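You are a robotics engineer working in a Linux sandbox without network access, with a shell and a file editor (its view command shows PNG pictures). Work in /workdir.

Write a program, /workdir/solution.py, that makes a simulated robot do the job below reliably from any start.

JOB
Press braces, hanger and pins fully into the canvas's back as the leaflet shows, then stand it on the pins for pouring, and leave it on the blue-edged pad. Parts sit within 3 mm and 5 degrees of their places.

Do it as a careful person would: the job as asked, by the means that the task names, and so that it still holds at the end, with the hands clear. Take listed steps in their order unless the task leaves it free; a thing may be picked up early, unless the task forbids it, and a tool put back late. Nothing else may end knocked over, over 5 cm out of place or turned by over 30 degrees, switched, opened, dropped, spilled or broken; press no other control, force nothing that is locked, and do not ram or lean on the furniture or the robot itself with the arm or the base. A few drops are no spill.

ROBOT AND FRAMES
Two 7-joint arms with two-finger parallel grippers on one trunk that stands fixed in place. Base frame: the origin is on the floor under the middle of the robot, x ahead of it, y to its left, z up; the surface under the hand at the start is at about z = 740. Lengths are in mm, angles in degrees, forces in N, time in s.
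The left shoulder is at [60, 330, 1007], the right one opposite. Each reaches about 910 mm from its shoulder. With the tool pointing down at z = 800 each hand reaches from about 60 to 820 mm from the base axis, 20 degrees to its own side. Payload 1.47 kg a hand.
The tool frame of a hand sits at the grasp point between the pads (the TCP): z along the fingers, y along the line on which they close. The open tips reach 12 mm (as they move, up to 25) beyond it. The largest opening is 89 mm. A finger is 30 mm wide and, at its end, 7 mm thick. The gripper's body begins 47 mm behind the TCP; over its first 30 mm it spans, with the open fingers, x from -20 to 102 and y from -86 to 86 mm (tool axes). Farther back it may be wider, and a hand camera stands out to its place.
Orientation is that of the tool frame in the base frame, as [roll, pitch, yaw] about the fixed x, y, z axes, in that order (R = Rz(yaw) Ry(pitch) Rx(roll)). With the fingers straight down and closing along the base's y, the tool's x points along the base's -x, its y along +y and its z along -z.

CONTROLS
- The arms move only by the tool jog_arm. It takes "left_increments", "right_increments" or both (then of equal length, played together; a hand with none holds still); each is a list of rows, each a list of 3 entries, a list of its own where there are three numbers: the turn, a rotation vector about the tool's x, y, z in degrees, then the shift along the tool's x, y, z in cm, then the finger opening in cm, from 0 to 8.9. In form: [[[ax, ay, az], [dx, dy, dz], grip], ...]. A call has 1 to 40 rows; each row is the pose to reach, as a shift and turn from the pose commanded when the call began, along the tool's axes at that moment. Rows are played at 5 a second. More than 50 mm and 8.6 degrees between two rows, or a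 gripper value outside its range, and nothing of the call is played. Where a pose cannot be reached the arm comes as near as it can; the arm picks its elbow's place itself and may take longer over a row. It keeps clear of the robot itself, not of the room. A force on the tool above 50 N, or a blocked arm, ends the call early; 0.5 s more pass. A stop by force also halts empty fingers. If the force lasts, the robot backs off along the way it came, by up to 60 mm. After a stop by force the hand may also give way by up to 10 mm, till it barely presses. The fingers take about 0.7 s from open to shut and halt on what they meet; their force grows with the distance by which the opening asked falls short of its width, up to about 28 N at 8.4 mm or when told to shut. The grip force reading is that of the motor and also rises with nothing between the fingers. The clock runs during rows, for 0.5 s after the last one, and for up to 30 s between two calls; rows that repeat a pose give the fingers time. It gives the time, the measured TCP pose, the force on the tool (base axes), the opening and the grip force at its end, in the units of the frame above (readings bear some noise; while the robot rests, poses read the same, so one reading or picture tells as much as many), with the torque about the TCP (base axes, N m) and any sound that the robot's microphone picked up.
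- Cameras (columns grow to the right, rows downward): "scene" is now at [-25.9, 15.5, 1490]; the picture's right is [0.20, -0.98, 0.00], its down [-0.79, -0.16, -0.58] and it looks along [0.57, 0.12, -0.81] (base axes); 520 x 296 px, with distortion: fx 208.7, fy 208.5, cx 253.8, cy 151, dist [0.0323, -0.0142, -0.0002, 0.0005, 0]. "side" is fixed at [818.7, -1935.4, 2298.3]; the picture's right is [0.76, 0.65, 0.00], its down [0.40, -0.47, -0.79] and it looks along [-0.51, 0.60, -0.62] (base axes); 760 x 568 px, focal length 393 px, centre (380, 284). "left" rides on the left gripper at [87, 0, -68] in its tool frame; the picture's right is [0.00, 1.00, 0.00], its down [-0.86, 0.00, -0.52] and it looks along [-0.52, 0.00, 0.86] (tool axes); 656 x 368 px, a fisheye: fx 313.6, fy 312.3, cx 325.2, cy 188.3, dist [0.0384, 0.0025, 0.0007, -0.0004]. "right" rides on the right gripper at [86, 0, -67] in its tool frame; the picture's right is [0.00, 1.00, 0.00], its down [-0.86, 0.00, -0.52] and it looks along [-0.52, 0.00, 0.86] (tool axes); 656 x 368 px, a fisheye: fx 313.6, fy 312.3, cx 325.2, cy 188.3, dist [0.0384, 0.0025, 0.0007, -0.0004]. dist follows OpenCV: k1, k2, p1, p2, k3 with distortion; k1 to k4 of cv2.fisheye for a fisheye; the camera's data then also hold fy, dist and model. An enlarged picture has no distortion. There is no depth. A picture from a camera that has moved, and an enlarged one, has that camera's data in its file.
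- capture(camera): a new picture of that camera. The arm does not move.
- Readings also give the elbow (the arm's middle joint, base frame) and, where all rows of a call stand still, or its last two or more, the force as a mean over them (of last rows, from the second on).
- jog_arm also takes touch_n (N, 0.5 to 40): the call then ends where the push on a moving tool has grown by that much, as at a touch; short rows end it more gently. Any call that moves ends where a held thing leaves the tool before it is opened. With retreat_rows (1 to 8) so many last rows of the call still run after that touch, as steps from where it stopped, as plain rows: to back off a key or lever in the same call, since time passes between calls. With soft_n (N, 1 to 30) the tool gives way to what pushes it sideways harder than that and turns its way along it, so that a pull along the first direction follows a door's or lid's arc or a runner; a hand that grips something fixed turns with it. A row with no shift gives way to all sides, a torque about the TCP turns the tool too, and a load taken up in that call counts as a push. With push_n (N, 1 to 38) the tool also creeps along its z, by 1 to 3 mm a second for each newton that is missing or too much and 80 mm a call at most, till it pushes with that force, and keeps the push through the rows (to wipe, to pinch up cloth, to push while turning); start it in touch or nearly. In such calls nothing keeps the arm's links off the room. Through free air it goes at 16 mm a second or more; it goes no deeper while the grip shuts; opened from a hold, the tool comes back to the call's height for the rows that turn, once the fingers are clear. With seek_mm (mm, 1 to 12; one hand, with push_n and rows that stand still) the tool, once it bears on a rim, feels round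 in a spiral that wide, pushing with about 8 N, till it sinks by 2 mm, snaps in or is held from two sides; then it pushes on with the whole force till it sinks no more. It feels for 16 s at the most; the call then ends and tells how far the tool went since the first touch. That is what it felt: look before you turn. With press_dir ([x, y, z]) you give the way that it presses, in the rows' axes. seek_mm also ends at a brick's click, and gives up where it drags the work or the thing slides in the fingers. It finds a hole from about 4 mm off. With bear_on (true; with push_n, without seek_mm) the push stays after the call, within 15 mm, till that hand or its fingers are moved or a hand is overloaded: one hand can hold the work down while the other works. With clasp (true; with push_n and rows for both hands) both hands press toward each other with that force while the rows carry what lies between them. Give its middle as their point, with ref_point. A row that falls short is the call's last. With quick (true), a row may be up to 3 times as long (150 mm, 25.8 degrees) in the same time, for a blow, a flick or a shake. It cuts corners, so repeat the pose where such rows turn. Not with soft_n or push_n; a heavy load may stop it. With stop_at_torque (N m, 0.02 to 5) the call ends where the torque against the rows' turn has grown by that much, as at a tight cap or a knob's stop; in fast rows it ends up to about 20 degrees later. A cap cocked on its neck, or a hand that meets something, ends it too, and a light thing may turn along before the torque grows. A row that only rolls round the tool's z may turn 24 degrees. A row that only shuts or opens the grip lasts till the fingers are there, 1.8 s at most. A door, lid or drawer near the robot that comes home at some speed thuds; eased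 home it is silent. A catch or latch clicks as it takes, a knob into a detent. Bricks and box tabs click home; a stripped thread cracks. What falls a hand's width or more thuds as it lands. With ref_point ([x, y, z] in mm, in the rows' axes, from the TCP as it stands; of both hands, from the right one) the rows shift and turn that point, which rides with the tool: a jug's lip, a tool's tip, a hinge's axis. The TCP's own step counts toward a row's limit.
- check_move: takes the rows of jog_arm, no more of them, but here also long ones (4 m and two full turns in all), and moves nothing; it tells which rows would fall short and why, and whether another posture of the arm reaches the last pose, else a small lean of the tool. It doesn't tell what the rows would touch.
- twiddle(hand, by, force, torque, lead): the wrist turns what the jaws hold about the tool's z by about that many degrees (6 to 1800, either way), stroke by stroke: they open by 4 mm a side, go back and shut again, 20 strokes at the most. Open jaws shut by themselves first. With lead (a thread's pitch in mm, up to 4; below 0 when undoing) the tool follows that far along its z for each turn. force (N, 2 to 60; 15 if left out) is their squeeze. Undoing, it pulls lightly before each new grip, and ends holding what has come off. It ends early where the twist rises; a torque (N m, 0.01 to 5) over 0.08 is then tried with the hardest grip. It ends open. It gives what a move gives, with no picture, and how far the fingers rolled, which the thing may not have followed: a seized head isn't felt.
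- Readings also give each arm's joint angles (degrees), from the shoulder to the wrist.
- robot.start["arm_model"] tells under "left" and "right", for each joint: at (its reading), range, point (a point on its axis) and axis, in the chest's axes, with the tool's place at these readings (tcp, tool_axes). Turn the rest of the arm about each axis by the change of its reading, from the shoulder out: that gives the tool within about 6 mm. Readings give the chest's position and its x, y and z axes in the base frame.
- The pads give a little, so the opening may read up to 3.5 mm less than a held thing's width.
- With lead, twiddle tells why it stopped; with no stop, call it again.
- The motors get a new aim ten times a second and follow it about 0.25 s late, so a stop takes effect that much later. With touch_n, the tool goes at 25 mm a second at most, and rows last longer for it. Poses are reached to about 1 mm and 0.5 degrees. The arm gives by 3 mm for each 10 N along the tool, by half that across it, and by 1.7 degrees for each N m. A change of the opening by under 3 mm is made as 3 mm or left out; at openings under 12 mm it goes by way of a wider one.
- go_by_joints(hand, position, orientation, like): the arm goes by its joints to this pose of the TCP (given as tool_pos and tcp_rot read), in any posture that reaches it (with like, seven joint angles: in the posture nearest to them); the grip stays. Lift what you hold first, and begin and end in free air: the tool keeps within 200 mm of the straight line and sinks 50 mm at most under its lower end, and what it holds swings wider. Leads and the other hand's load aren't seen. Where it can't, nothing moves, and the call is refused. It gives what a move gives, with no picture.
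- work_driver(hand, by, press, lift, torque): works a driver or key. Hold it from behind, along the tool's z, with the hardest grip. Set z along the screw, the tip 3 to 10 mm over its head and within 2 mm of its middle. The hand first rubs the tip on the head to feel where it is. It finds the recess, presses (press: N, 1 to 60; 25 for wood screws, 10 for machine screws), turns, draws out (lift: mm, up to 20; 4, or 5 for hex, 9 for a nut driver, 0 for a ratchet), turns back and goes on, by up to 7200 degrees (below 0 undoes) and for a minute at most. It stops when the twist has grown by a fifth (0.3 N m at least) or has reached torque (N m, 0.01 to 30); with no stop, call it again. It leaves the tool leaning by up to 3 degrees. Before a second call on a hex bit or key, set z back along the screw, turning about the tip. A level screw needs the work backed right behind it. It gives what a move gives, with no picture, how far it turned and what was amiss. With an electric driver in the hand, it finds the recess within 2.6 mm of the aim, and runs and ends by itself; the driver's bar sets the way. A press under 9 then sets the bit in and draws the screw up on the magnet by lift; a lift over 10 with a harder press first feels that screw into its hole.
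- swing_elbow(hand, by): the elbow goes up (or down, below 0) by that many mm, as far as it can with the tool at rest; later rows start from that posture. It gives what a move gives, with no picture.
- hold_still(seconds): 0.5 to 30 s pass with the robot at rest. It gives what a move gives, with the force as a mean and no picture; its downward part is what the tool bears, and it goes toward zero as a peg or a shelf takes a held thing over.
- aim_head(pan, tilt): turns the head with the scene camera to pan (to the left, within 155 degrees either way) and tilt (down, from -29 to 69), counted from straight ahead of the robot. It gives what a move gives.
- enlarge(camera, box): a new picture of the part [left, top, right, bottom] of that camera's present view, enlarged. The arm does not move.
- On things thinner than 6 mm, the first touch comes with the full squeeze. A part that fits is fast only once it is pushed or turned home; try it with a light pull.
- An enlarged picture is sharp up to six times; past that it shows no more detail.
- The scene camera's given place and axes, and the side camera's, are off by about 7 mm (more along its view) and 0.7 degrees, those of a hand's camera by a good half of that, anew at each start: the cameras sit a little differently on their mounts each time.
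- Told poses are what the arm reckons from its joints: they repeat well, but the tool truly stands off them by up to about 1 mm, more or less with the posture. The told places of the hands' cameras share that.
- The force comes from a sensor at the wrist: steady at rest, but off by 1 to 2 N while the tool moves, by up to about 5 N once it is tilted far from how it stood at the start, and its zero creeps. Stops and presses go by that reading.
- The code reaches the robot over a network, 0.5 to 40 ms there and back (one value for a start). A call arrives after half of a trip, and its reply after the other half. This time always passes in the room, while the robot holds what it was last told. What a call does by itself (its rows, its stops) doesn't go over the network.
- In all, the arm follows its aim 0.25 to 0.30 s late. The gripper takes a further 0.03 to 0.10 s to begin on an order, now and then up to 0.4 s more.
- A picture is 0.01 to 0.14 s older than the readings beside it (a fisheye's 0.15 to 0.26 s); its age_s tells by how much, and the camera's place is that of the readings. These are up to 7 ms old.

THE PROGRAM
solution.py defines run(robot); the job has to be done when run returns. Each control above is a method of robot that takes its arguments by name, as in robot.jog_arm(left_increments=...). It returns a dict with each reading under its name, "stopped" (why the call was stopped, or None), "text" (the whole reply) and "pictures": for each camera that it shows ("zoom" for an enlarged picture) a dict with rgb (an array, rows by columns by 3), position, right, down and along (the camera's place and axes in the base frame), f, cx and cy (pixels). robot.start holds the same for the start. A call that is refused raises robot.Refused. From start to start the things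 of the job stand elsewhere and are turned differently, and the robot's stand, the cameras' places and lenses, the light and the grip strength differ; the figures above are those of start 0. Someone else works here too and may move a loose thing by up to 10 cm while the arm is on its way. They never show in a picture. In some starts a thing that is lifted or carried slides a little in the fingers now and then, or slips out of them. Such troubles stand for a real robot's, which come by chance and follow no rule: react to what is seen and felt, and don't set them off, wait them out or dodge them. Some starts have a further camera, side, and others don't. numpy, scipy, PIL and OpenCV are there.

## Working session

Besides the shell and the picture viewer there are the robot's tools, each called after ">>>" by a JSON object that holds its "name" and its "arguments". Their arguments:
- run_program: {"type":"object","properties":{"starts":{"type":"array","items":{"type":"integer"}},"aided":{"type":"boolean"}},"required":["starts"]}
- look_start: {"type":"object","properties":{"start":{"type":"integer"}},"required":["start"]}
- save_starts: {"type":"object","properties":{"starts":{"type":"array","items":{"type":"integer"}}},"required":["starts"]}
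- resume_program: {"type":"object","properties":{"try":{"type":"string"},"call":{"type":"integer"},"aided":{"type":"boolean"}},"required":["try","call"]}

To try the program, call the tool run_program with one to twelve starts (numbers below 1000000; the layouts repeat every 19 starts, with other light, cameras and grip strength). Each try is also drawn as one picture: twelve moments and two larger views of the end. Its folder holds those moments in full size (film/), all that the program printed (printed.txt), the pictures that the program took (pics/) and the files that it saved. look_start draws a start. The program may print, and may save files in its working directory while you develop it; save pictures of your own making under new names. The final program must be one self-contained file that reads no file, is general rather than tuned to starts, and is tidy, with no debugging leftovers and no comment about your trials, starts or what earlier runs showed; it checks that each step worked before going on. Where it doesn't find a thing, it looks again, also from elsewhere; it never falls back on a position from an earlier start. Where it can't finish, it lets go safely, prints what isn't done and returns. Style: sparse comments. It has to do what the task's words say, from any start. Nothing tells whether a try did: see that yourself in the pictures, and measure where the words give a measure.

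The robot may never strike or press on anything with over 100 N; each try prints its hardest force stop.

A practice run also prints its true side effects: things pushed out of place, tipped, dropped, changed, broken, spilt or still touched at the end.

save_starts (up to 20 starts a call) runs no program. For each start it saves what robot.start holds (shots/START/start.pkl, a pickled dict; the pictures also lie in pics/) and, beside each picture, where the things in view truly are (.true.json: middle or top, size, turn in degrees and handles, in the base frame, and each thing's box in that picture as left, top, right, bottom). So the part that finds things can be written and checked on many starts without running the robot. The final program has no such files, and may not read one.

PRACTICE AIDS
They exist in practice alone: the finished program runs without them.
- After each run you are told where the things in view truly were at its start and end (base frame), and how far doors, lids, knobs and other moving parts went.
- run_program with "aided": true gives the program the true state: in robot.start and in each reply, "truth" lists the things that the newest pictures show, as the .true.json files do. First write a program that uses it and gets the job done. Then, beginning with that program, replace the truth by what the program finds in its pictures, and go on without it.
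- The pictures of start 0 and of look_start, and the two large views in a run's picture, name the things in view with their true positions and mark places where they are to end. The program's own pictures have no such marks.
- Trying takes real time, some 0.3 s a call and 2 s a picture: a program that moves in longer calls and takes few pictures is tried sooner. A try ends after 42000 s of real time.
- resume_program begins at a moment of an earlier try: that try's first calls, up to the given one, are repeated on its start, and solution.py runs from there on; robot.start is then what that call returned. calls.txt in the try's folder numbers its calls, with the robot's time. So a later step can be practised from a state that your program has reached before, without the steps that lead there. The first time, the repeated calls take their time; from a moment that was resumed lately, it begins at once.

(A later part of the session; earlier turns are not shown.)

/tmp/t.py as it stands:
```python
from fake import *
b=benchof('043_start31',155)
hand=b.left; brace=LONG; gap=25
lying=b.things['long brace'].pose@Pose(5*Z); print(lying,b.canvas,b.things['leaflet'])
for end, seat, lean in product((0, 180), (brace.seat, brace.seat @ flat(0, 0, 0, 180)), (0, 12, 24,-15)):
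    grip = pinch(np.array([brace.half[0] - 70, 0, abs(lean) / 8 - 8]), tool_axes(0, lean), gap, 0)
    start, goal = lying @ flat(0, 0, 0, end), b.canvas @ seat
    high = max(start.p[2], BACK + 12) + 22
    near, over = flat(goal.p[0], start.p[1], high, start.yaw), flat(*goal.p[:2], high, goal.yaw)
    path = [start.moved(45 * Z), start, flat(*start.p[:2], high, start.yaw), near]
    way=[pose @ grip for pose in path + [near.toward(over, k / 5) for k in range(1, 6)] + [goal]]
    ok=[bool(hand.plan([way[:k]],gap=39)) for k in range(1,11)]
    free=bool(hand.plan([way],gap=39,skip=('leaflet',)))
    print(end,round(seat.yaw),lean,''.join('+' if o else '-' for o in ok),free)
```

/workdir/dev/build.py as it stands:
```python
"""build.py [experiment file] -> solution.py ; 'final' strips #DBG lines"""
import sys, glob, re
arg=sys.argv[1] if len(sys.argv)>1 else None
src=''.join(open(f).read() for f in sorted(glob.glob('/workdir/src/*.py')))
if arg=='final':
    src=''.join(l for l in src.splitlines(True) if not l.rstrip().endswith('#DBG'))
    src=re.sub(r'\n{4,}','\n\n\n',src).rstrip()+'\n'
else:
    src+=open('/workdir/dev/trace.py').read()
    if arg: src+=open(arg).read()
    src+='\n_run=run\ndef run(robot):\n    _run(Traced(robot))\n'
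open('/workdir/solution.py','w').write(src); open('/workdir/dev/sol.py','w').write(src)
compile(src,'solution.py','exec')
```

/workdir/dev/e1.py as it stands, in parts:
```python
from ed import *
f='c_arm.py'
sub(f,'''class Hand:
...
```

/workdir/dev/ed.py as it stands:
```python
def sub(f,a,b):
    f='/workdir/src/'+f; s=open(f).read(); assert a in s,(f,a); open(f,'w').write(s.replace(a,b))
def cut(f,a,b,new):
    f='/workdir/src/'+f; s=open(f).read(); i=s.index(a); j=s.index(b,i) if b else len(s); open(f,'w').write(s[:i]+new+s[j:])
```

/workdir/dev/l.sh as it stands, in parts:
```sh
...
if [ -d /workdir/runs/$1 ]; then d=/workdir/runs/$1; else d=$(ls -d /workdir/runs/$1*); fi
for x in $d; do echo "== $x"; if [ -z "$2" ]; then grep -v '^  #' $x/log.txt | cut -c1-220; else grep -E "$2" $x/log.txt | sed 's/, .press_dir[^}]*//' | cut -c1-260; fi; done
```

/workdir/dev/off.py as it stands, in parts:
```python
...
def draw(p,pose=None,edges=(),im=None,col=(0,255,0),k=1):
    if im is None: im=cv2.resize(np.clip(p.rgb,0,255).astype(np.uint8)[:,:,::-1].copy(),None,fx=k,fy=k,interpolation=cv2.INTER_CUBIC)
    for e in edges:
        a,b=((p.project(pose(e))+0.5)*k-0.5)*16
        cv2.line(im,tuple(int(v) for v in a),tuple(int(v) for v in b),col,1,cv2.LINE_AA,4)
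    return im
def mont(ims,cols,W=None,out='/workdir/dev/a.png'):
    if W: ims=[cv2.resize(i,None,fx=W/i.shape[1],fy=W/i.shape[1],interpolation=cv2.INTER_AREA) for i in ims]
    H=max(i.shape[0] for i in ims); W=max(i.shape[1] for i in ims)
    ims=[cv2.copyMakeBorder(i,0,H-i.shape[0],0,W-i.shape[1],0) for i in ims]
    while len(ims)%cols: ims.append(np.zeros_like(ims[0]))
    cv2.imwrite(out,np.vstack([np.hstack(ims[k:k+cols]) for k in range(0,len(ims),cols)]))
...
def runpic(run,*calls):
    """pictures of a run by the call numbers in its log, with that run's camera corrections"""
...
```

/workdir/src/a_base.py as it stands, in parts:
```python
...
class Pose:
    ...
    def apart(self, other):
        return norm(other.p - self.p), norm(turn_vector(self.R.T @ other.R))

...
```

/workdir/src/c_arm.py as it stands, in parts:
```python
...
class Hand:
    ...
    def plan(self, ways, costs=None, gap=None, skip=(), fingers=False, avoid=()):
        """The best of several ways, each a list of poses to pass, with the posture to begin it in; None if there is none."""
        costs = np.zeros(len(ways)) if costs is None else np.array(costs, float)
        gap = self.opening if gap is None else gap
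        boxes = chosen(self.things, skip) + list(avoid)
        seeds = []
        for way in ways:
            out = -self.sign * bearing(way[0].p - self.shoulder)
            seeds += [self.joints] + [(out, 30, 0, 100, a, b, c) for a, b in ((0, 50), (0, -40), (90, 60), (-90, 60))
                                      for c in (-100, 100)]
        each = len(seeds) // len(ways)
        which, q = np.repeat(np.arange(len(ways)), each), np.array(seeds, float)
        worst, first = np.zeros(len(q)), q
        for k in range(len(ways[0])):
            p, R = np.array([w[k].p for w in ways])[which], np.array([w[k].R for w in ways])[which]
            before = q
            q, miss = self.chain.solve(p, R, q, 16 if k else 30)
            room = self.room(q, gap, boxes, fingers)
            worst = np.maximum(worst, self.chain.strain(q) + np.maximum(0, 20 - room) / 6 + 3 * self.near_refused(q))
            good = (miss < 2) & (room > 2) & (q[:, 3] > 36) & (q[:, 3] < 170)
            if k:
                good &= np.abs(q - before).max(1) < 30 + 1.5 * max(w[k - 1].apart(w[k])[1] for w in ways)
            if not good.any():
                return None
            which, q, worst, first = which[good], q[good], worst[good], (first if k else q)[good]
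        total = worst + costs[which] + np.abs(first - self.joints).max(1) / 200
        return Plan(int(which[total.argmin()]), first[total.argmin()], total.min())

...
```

```bash
cd /workdir; cat > /tmp/e.py <<'E'
from ed import *
sub('c_arm.py',"""                good &= np.abs(q - before).max(1) < 30 + 1.5 * max(w[k - 1].apart(w[k])[1] for w in ways)
""","""                good &= np.abs(q - before).max(1) < 30 + (np.array([w[k - 1].apart(w[k]) for w in ways]) @ (0.2, 1.5))[which]
""")
E
cd dev; ./py /tmp/e.py; cd ..; python3 dev/build.py; dev/py /tmp/t.py | tail -16 | awk '{printf "%s ",$4}'; echo; n=$(grep -n "^take pin" runs/043_start28/log.txt | head -1 | cut -d: -f1); tail -n +$n runs/043_start28/log.txt | grep -v "pic {" | sed 's/ q \[[^]]*\]//; s/, .press_dir[^}]*//' | cut -c1-200 | head -62
```

```text
+++------- ++++++++++ ++++++++++ ---------- +++------- ++++++++++ ++++++++++ ---------- ++++++++++ ++++++++++ ++++++++++ ++++++++++ ++++++++++ ++++++++++ ++++++++++ +++++++--- 
take pin [ 425.76 -425.65  749.16] [ 426.59 -425.47  749.82] (1.3106773845743493, 1.323748505276479) 0.96 width 22.40 <[ 439.1 -421.5  769. ] [180.   20.1  17.4]> 739.57
  #365 479s jog r [441.3, -421.3, 790.2] [-179.7, 21.3, 17.3] F [-0.2, -0.8, 0.5] g 30.70   
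  #366 479s jog r [439.6, -420.5, 789.0] [179.8, 21.5, 17.2] F [-0.1, -0.7, 0.6] g 30.70   
  #367 481s jog r [440.8, -421.0, 770.0] [179.8, 21.5, 17.6] F [0.1, -0.7, 0.6] g 30.70 {'touch_n': 4}  
  #368 484s jog r [440.7, -421.1, 770.1] [179.8, 21.5, 17.6] F [-0.1, -0.7, 0.5] g 22.30   
  #369 485s jog r [441.5, -421.2, 805.0] [179.8, 21.5, 17.6] F [-0.3, -0.4, 0.3] g 22.30   
lifted 1.30
held pin <[-20.6  -0.   30.1] [180. -65.   0.]> <[-20.5  -0.2  30.5] [-179.8  -64.4    0. ]> 0.99 22.30
  #372 488s jog r [441.2, -421.1, 870.1] [179.8, 21.5, 17.6] F [0.1, -0.3, 0.6] g 22.30   
  #373 490s go_ r [441.5, -421.3, 941.0] [179.8, 21.5, 17.7] F [-0.3, -0.6, 0.0] g 22.30   
  #374 491s go_ r [508.7, -347.7, 897.4] [153.4, 14.5, -13.7] F [-0.3, -1.1, 0.5] g 22.30   
  #375 493s go_ r [563.0, -236.4, 887.3] [140.4, -21.6, -29.1] F [-0.3, -0.4, 0.5] g 22.30   
  #376 495s go_ r [568.8, -50.3, 939.6] [179.3, -64.3, -59.3] F [0.1, -0.7, 0.4] g 22.30   
  #377 497s jog r [569.7, -47.8, 833.4] [179.3, -64.3, -59.3] F [0.1, -0.6, 0.3] g 22.30   
held pin <[-20.5  -0.2  30.5] [-179.8  -64.4    0. ]> <[-19.9  -0.7  31.6] [-179.1  -65.2   -0.2]> 0.98 22.30
check canvas <[503.4  18.2 758. ] [ 0.  -0.  89.5]> 0.98 [0.96 0.99]
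holes [array([0.1 , 0.01, 0.02])]
  #381 502s jog r [612.1, -124.3, 810.6] [178.7, -65.4, -58.8] F [0.2, -0.6, 0.3] g 22.30   
  #382 503s jog r [611.9, -124.3, 808.9] [178.6, -65.3, -58.7] F [0.1, -0.5, 0.2] g 22.30   
  #383 503s jog r [611.7, -124.4, 810.3] [177.6, -65.1, -57.8] F [-0.1, -0.4, 0.3] g 22.30   
  #384 505s jog r [612.4, -123.8, 795.2] [178.5, -65.4, -58.5] F [0.0, -0.9, 0.6] g 22.30 {'touch_n': 3} stopped in row 4 (right hand): the force on the tool changed by as much as was asked; the comma
lay 5.98 [ 0.  -0.9  0.6] <[ 5.2 -0.3 -2.8] [0.1 0.2 0.1]>
  #385 507s jog r [612.6, -123.6, 794.0] [178.3, -65.9, -58.5] F [-0.3, -0.7, 7.0] g 22.30 {'push_n': 8}  
pushed 4.96 [-0.3 -0.7  7. ] <[ 4.1 -0.6 -2.4] [-0.1  0.7  0.1]>
  #386 509s jog r [611.7, -123.8, 794.4] [178.0, -65.6, -58.2] F [1.8, -1.0, 1.6] g 22.30 {'push_n': 1}  
held pin <[-19.9  -0.7  31.6] [-179.1  -65.2   -0.2]> <[-19.9  -0.7  32. ] [-179.3  -64.5    0.1]> 0.98 22.30
set [-0.01  0.28 -5.05] 1.07
  #389 512s jog r [611.9, -124.7, 794.2] [178.0, -65.6, -58.1] F [0.0, -0.6, 0.4] g 35.10   
  #390 514s jog r [611.4, -123.9, 838.9] [178.0, -65.6, -58.1] F [0.0, -0.8, 0.3] g 35.10   
  #391 514s jog r [612.3, -124.4, 869.8] [177.9, -65.5, -58.1] F [-0.2, -1.0, 0.1] g 35.10   
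  #392 516s go_ r [612.2, -123.8, 940.5] [178.1, -65.6, -58.1] F [0.3, -0.9, 0.2] g 35.10   
  #393 518s go_ r [605.8, -151.3, 878.4] [152.5, -16.2, -17.4] F [-0.1, -0.8, 0.6] g 35.10   
  #394 520s go_ r [622.8, -141.7, 940.3] [179.9, -0.1, 18.7] F [-0.2, -0.6, 0.0] g 35.10   
  #395 521s jog r [622.7, -141.3, 853.4] [179.9, 0.2, 18.1] F [-0.1, -0.8, 0.6] g 35.10   
  #396 522s jog r [622.2, -141.0, 853.5] [-180.0, 0.1, 18.2] F [-0.2, -0.7, 0.3] g 0.00   
check canvas <[503.5  17.9 758. ] [-0.  -0.  89.4]> 0.58 [0.49 0.71]
  #399 525s jog r [622.4, -142.3, 828.3] [-180.0, 0.2, 18.6] F [-0.2, -0.3, 0.4] g 0.00   
  #400 527s jog r [622.6, -142.2, 809.2] [179.9, -0.2, 18.7] F [-0.1, -0.8, 0.1] g 0.00 {'touch_n': 4}  
  #401 528s jog r [623.6, -142.0, 812.1] [179.9, -0.2, 18.6] F [-0.2, -0.7, 0.3] g 0.00   
  #402 529s jog r [622.6, -142.4, 853.1] [180.0, 0.1, 18.6] F [0.2, -0.8, 0.1] g 0.00   
TROUBLE fitting the first pin the pin 2 did not snap home call 402
  #403 530s jog r [622.7, -142.1, 903.4] [180.0, 0.1, 18.6] F [0.3, -0.7, 0.3] g 0.00   
  #404 532s go_ r [505.9, -395.9, 999.1] [178.4, -0.1, -7.9] F [0.0, -0.5, 0.4] g 0.00   
  #405 534s go_ r [300.3, -499.7, 1007.3] [180.0, 0.3, -35.0] F [0.1, -0.5, 0.2] g 0.00   
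  #406 535s jog r [299.6, -499.9, 1006.2] [179.9, -0.4, -35.0] F [-0.2, -0.6, 0.3] g 0.00   
  #407 538s go_ l [455.4, 327.6, 1031.9] [179.9, -14.8, 0.2] F [-1.2, -0.6, 0.5] g 0.00   
  #408 539s go_ l [464.4, 48.3, 1055.4] [179.9, -29.0, -35.0] F [-0.8, -0.5, 0.4] g 0.00   
  #409 540s jog l [465.4, 45.9, 1056.2] [179.8, -29.0, -34.9] F [-1.2, -0.3, 0.5] g 0.00   
  #410 542s jog l [465.4, 45.8, 1056.2] [179.8, -29.0, -34.9] F [-1.1, -0.6, 0.3] g 88.70   
canvas 0.77 <[502.   18.5 758. ] [-0.  -0.  89.6]> [np.float64(0.7765032348657475), np.float64(0.12175154691852777)]
back up 1.98
   -> <[502.   18.6 758. ] [-0.  -0.  89.5]> [{'centre': [503.0, 18.0, 749.0], 'yaw': 90.0, 'tilt': 0}]
lay out <[504.   20.1 758. ] [ 0.  -0.  89.9]> 2.49 0.40
  #413 546s go_ l [458.3, 325.4, 1030.5] [-179.9, -14.8, 0.1] F [-1.3, -0.7, 0.3] g 88.70   
  #414 548s go_ l [299.2, 499.2, 1006.8] [179.6, -0.1, 34.9] F [-1.4, -0.6, 0.3] g 88.70   
  #415 549s jog l [300.6, 501.2, 1006.9] [-179.4, 0.1, 34.9] F [-1.2, -0.8, 0.5] g 88.70   
  #416 551s go_ r [349.4, -404.1, 976.8] [169.3, -11.2, -46.9] F [0.0, -0.5, 0.6] g 0.00   
  #417 553s go_ r [365.6, -281.0, 957.5] [-180.0, -29.3, -58.1] F [-0.6, -0.8, -0.1] g 0.00   
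  #418 554s jog r [366.8, -282.3, 958.8] [-179.8, -28.8, -58.2] F [0.0, -1.1, 0.7] g 0.00   
  #419 556s jog r [366.9, -282.2, 958.0] [-179.7, -28.8, -58.5] F [-0.2, -0.7, 0.6] g 88.70   
  #422 559s go_ r [593.1, -320.1, 957.6] [179.9, -29.1, 1.0] F [0.0, -0.7, 0.4] g 88.70   
  #423 560s jog r [592.9, -320.0, 957.7] [179.9, -29.1, 1.0] F [-0.1, -0.6, 0.3] g 88.70   
```

```bash
cd /workdir; grep "pic {" runs/043_start28/log.txt | awk '{print $1}' | tr -d '#' | awk '$1>368 && $1<480{printf "%s ",$1}'; cat > /tmp/t.py <<'E'
from off import *
ps=runpic('043_start28',371,379,380,388,398)
mont([draw(p) for p in ps],3,500)
E
dev/py /tmp/t.py; grep -h "^lay \|^pushed\|^set \|^wiggled\|^press.*pin" runs/043_start{19,22,32,35}/log.txt | grep -A6 "^lay .*<" | cut -c1-100 | grep "^lay.*<\|^pushed.*<\|^set\|pin\|^wig" | sed 's/<.*//' | tr '\n' ';' | sed 's/;lay/\nlay/g'
```

```text
371 379 380 388 398 412 421 425 429 433 437 440 447 451 455 459 463 467 474 478 lay out 
lay out ;wiggled 2.98 [ 0.12  0.14 -0.02]
lay out ;wiggled 0.11 [0.07 0.1  0.15];wiggled 0.24 [ 0.3 -1.7  3.1]
lay 8.81 [-0.3  0.1 -0.6] ;pushed 6.45 [-0.3  1.   7.8] ;pushed 5.61 [-1.7  0.4 11.4] ;set [ 0.48  1.12 -5.62] 1.14;press right 0 pin 2 [-158.8  -120.6    31.75] 5.98
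lay 2.43 [-0.7  0.8  0.7] ;set [-0.42 -0.09 -2.02] 1.41;press left 0 pin 0 [158.8  120.6   31.75] 10.29
lay 9.10 [-1.1  0.1 -1.9] ;pushed 6.70 [-0.3  0.8  6.5] ;pushed 6.56 [0.4 1.6 9. ] ;set [ 0.43 -1.29 -6.65] 0.56;press right 0 pin 1 [-158.8   120.6    31.75] 5.98
lay 9.77 [-0.9  0.7  0.9] ;pushed 8.25 [-1.4  0.7  7.4] ;pushed 6.06 [-1.7  0.2 10.8] ;set [-0.26 -0.88 -6.18] 0.39;press left 0 pin 3 [ 158.8  -120.6    31.75] 6.06
lay out 
lay out 
lay out 
lay 8.34 [ 2.3  1.8 -5. ] ;pushed 5.19 [0.  2.2 7.8] ;pushed 2.49 [3.7 1.8 9. ] ;set [ 0.04 -0.15 -2.48] 1.35;press right 0 pin 2 [-158.8  -120.6    31.75] 2.18
lay 9.70 [-1.1 -0.6  0.2] ;pushed 8.60 [-2.  -2.1  8.6] ;pushed 6.56 [-2.  -1.4 11.5] ;set [ 1.   -1.22 -6.9 ] 0.36;press right 0 pin 0 [158.8  120.6   31.75] 6.27
lay 8.84 [-1.2 -1.3 -2. ] ;pushed 6.07 [ 0.  -0.5  6. ] ;pushed 5.80 [ 0.  -1.7 11. ] ;set [-0.68 -1.44 -5.51] 1.83;press right 0 pin 1 [-158.8   120.6    31.75] 6.39
lay 9.22 [0.1 1.3 0.9] ;pushed 8.34 [0.5 2.6 6.4] ;pushed 6.13 [-1.8  0.6 11.7] ;set [-0.32  0.22 -6.07] 0.52;press left 0 pin 3 [ 158.8  -120.6    31.75] 6.58
lay out 
lay out 
lay out ;wiggled 0.47 [0.05 0.18 0.02];wiggled 0.99 [ 0.4 -0.7  2.9]
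lay 11.12 [ 0.1  0.8 -1.1] ;wiggled 9.55 [-1.2  1.2  1.9];pushed 9.44 [-1.1  0.9  7.8] ;pushed 8.20 [-1.1  1.2 12. ] ;set [ 2.57 -0.78 -8.18] 4.05;press right 0 pin 2 [-158.8  -120.6    31.75] 5.48
lay out 
lay out 
lay 8.35 [-0.4  1.2 -0.9] ;pushed 5.87 [-0.5  0.1  7.1] ;pushed 5.17 [-1.3  0.3 12. ] ;set [ 0.72 -1.51 -5.33] 0.18;press left 0 pin 0 [158.8  120.6   31.75] 5.60
lay 9.93 [-0.4  0.3  0.1] ;pushed 6.38 [-0.3  1.1  6.1] ;pushed 4.97 [ 1.4  0.8 10.4] ;set [-0.17 -0.85 -5.09] 0.78;press right 0 pin 1 [-158.8   120.6    31.75] 5.99
lay out 
lay out 
lay out 
lay out 
lay out 
lay out 
lay 11.22 [0.4 1.2 0.3] ;wiggled 10.79 [-1.  -1.4  3.6];pushed 8.89 [-0.7  0.3  7.9] ;pushed 6.95 [-0.7 -0.9 12.2] ;set [ 0.7  -2.27 -6.92] 0.42;press left 0 pin 3 [ 158.8  -120.6    31.75] 6.19
lay out 
lay out 
lay out 
lay out ;wiggled -0.17 [-0.08  0.05 -0.04];wiggled 3.12 [ 0.07  0.16 -0.04]
lay out ;wiggled -0.03 [ 0.4 -1.   3. ]
lay 9.68 [-0.1  1.  -1.1] ;pushed 6.91 [0.9 0.3 6.7] ;pushed 6.38 [ 1.3  1.3 10.5] ;set [-0.09 -1.33 -6.54] 1.37;press right 0 pin 2 [-158.8  -120.6    31.75] 6.17
lay 15.83 [-0.2  0.7 -0.9] ;wiggled 14.32 [-0.6 -0.4  3.4];pushed 14.03 [-0.3 -0.2  7.9] ;pushed 12.72 [-0.4  0.1 11.6] ;set [  1.84  -0.67 -12.66] 1.50;press left 0 pin 0 [158.8  120.6   31.75] 5.88
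lay 8.78 [-0.4  0.3 -0.3] ;pushed 6.65 [ 0.6 -0.4  8.1] ;pushed 5.73 [-0.2  0.6 10.9] ;set [ 0.76 -0.92 -5.72] 0.81;press right 0 pin 1 [-158.8   120.6    31.75] 5.89
lay 10.00 [0.  1.1 1.7] ;wiggled 10.07 [-1.2 -0.9  2.2];pushed 8.50 [-0.5 -0.5  7.7] ;pushed 5.91 [-1.4 -0.3 12. ] ;set [-0.37  1.24 -5.8 ] 3.73;press left 0 pin 3 [ 158.8  -120.6    31.75] 6.77
lay out ;
```

View /workdir/dev/a.png

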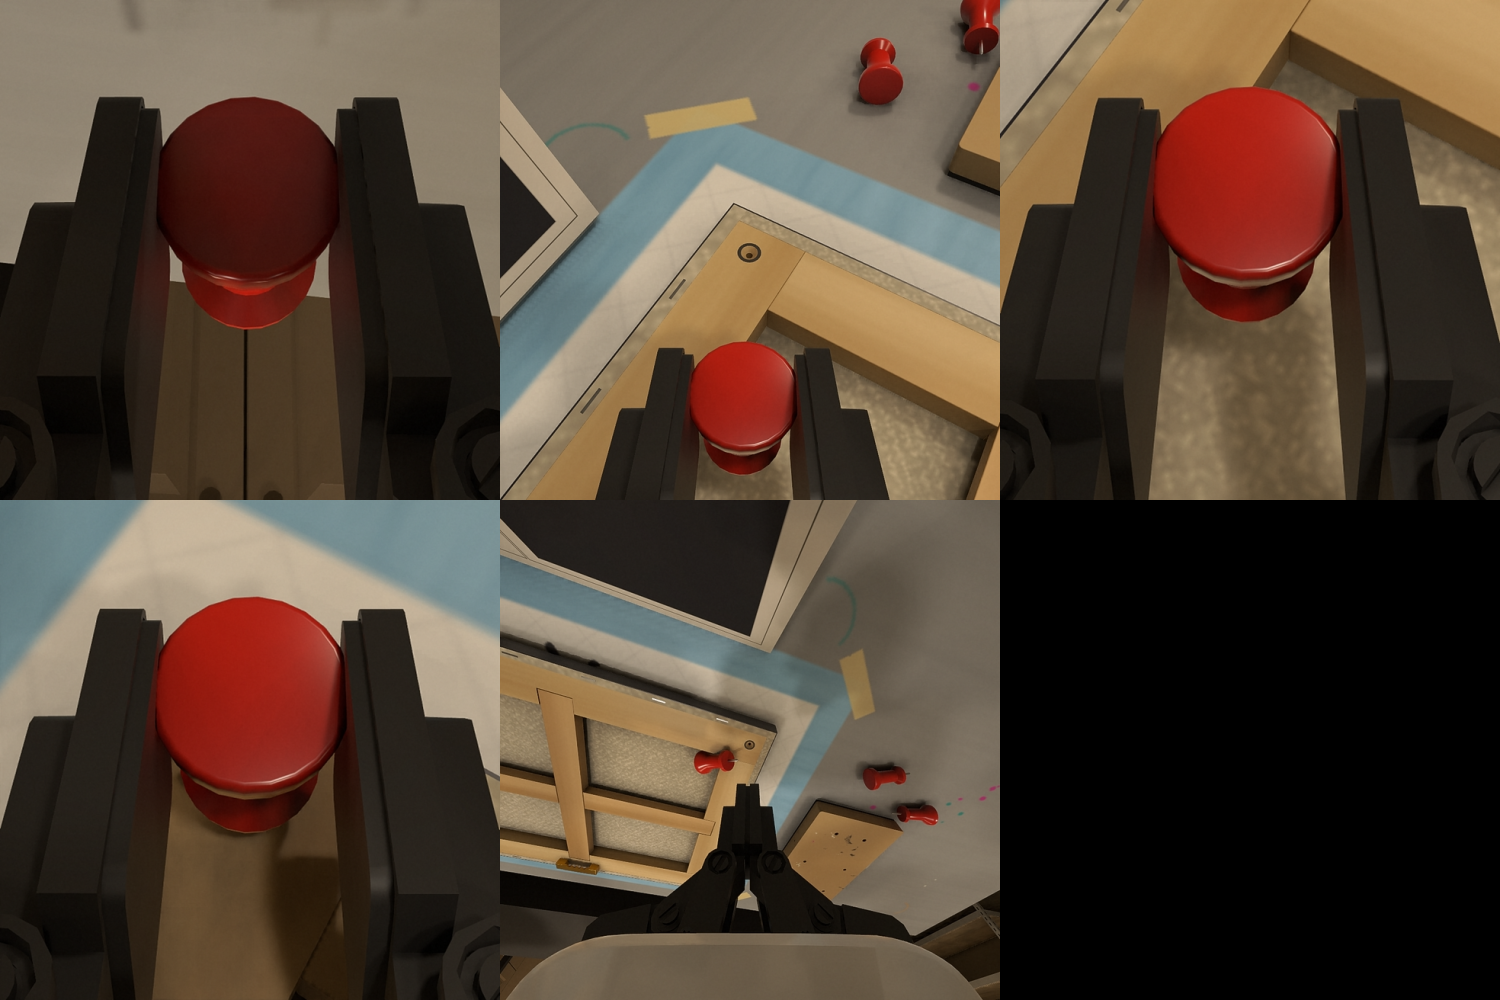

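```bash
cd /workdir; grep -n "TROUBLE\|left the tool" runs/043_start30/log.txt | sed 's/ q \[[^]]*\]//' | cut -c1-170 | head -10; n=$(grep -n "no loose pin" runs/043_start30/log.txt | head -1 | cut -d: -f1); head -$n runs/043_start30/log.txt | tail -75 | grep "pic \|^pin" | cut -c1-90
```

```text
192:  #168 217s jog l [586.5, 464.7, 809.6] [179.9, -0.1, 0.9] F [-0.9, 0.9, -0.2] g 0.00  stopped in row 5 (left hand): the held thing left the tool; the commanded pose 
193:TROUBLE fitting the long brace the long brace slipped in the fingers call 169
272:  #238 314s jog l [549.1, 416.8, 807.3] [-180.0, -0.2, 2.5] F [-0.4, 0.4, 0.2] g 0.00  stopped in row 5 (left hand): the held thing left the tool; the commanded pose 
273:TROUBLE fitting the short brace the short brace slipped in the fingers call 239
558:  #496 714s jog r [604.3, -308.8, 870.2] [179.8, 20.6, 140.7] F [-0.5, 0.5, -0.1] g 0.00  stopped in row 2 (right hand): the held thing left the tool; the commanded p
559:TROUBLE fitting the first pin the pin slipped in the fingers call 497
698:  #622 875s jog r [460.0, 161.6, 867.7] [176.1, -62.9, 138.8] F [0.0, 0.3, 0.4] g 0.00  stopped in row 6 (right hand): the held thing left the tool; the commanded pos
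699:TROUBLE fitting the second pin the pin slipped in the fingers call 623
1074:TROUBLE fitting the fourth pin no loose pin was found call 1007
1134:TROUBLE fitting the fourth pin no loose pin was found call 1071
  #932 pic {'camera': 'right', 'box': [256, 197, 397, 338]}
  #942 pic {'camera': 'right', 'box': [73, 0, 580, 368]}
  #955 pic {'camera': 'right', 'box': [151, 0, 498, 368]}
  #959 pic {'camera': 'right', 'box': [136, 8, 519, 351]}
  #963 pic {'camera': 'right', 'box': [163, 0, 490, 368]}
  #970 pic {'camera': 'left', 'box': [87, 0, 568, 368]}
  #974 pic {'camera': 'left', 'box': [91, 0, 561, 368]}
  #978 pic {'camera': 'left', 'box': [116, 0, 536, 368]}
  #985 pic {'camera': 'right', 'box': [168, 37, 485, 322]}
  #989 pic {'camera': 'right', 'box': [162, 4, 488, 355]}
  #993 pic {'camera': 'right', 'box': [181, 0, 474, 368]}
  #999 pic {'camera': 'left', 'box': [160, 0, 492, 364]}
  #1003 pic {'camera': 'left', 'box': [134, 1, 521, 351]}
  #1007 pic {'camera': 'left', 'box': [160, 0, 494, 368]}
pin [336.34 386.02 745.27] -152.92 123.26 0.09
pin [334.75 382.23 743.07] -134.95 98.92 0.06
pin [336.34 386.02 745.27] -152.92 123.26 0.09
pin [334.75 382.23 743.07] -134.95 98.92 0.06
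```

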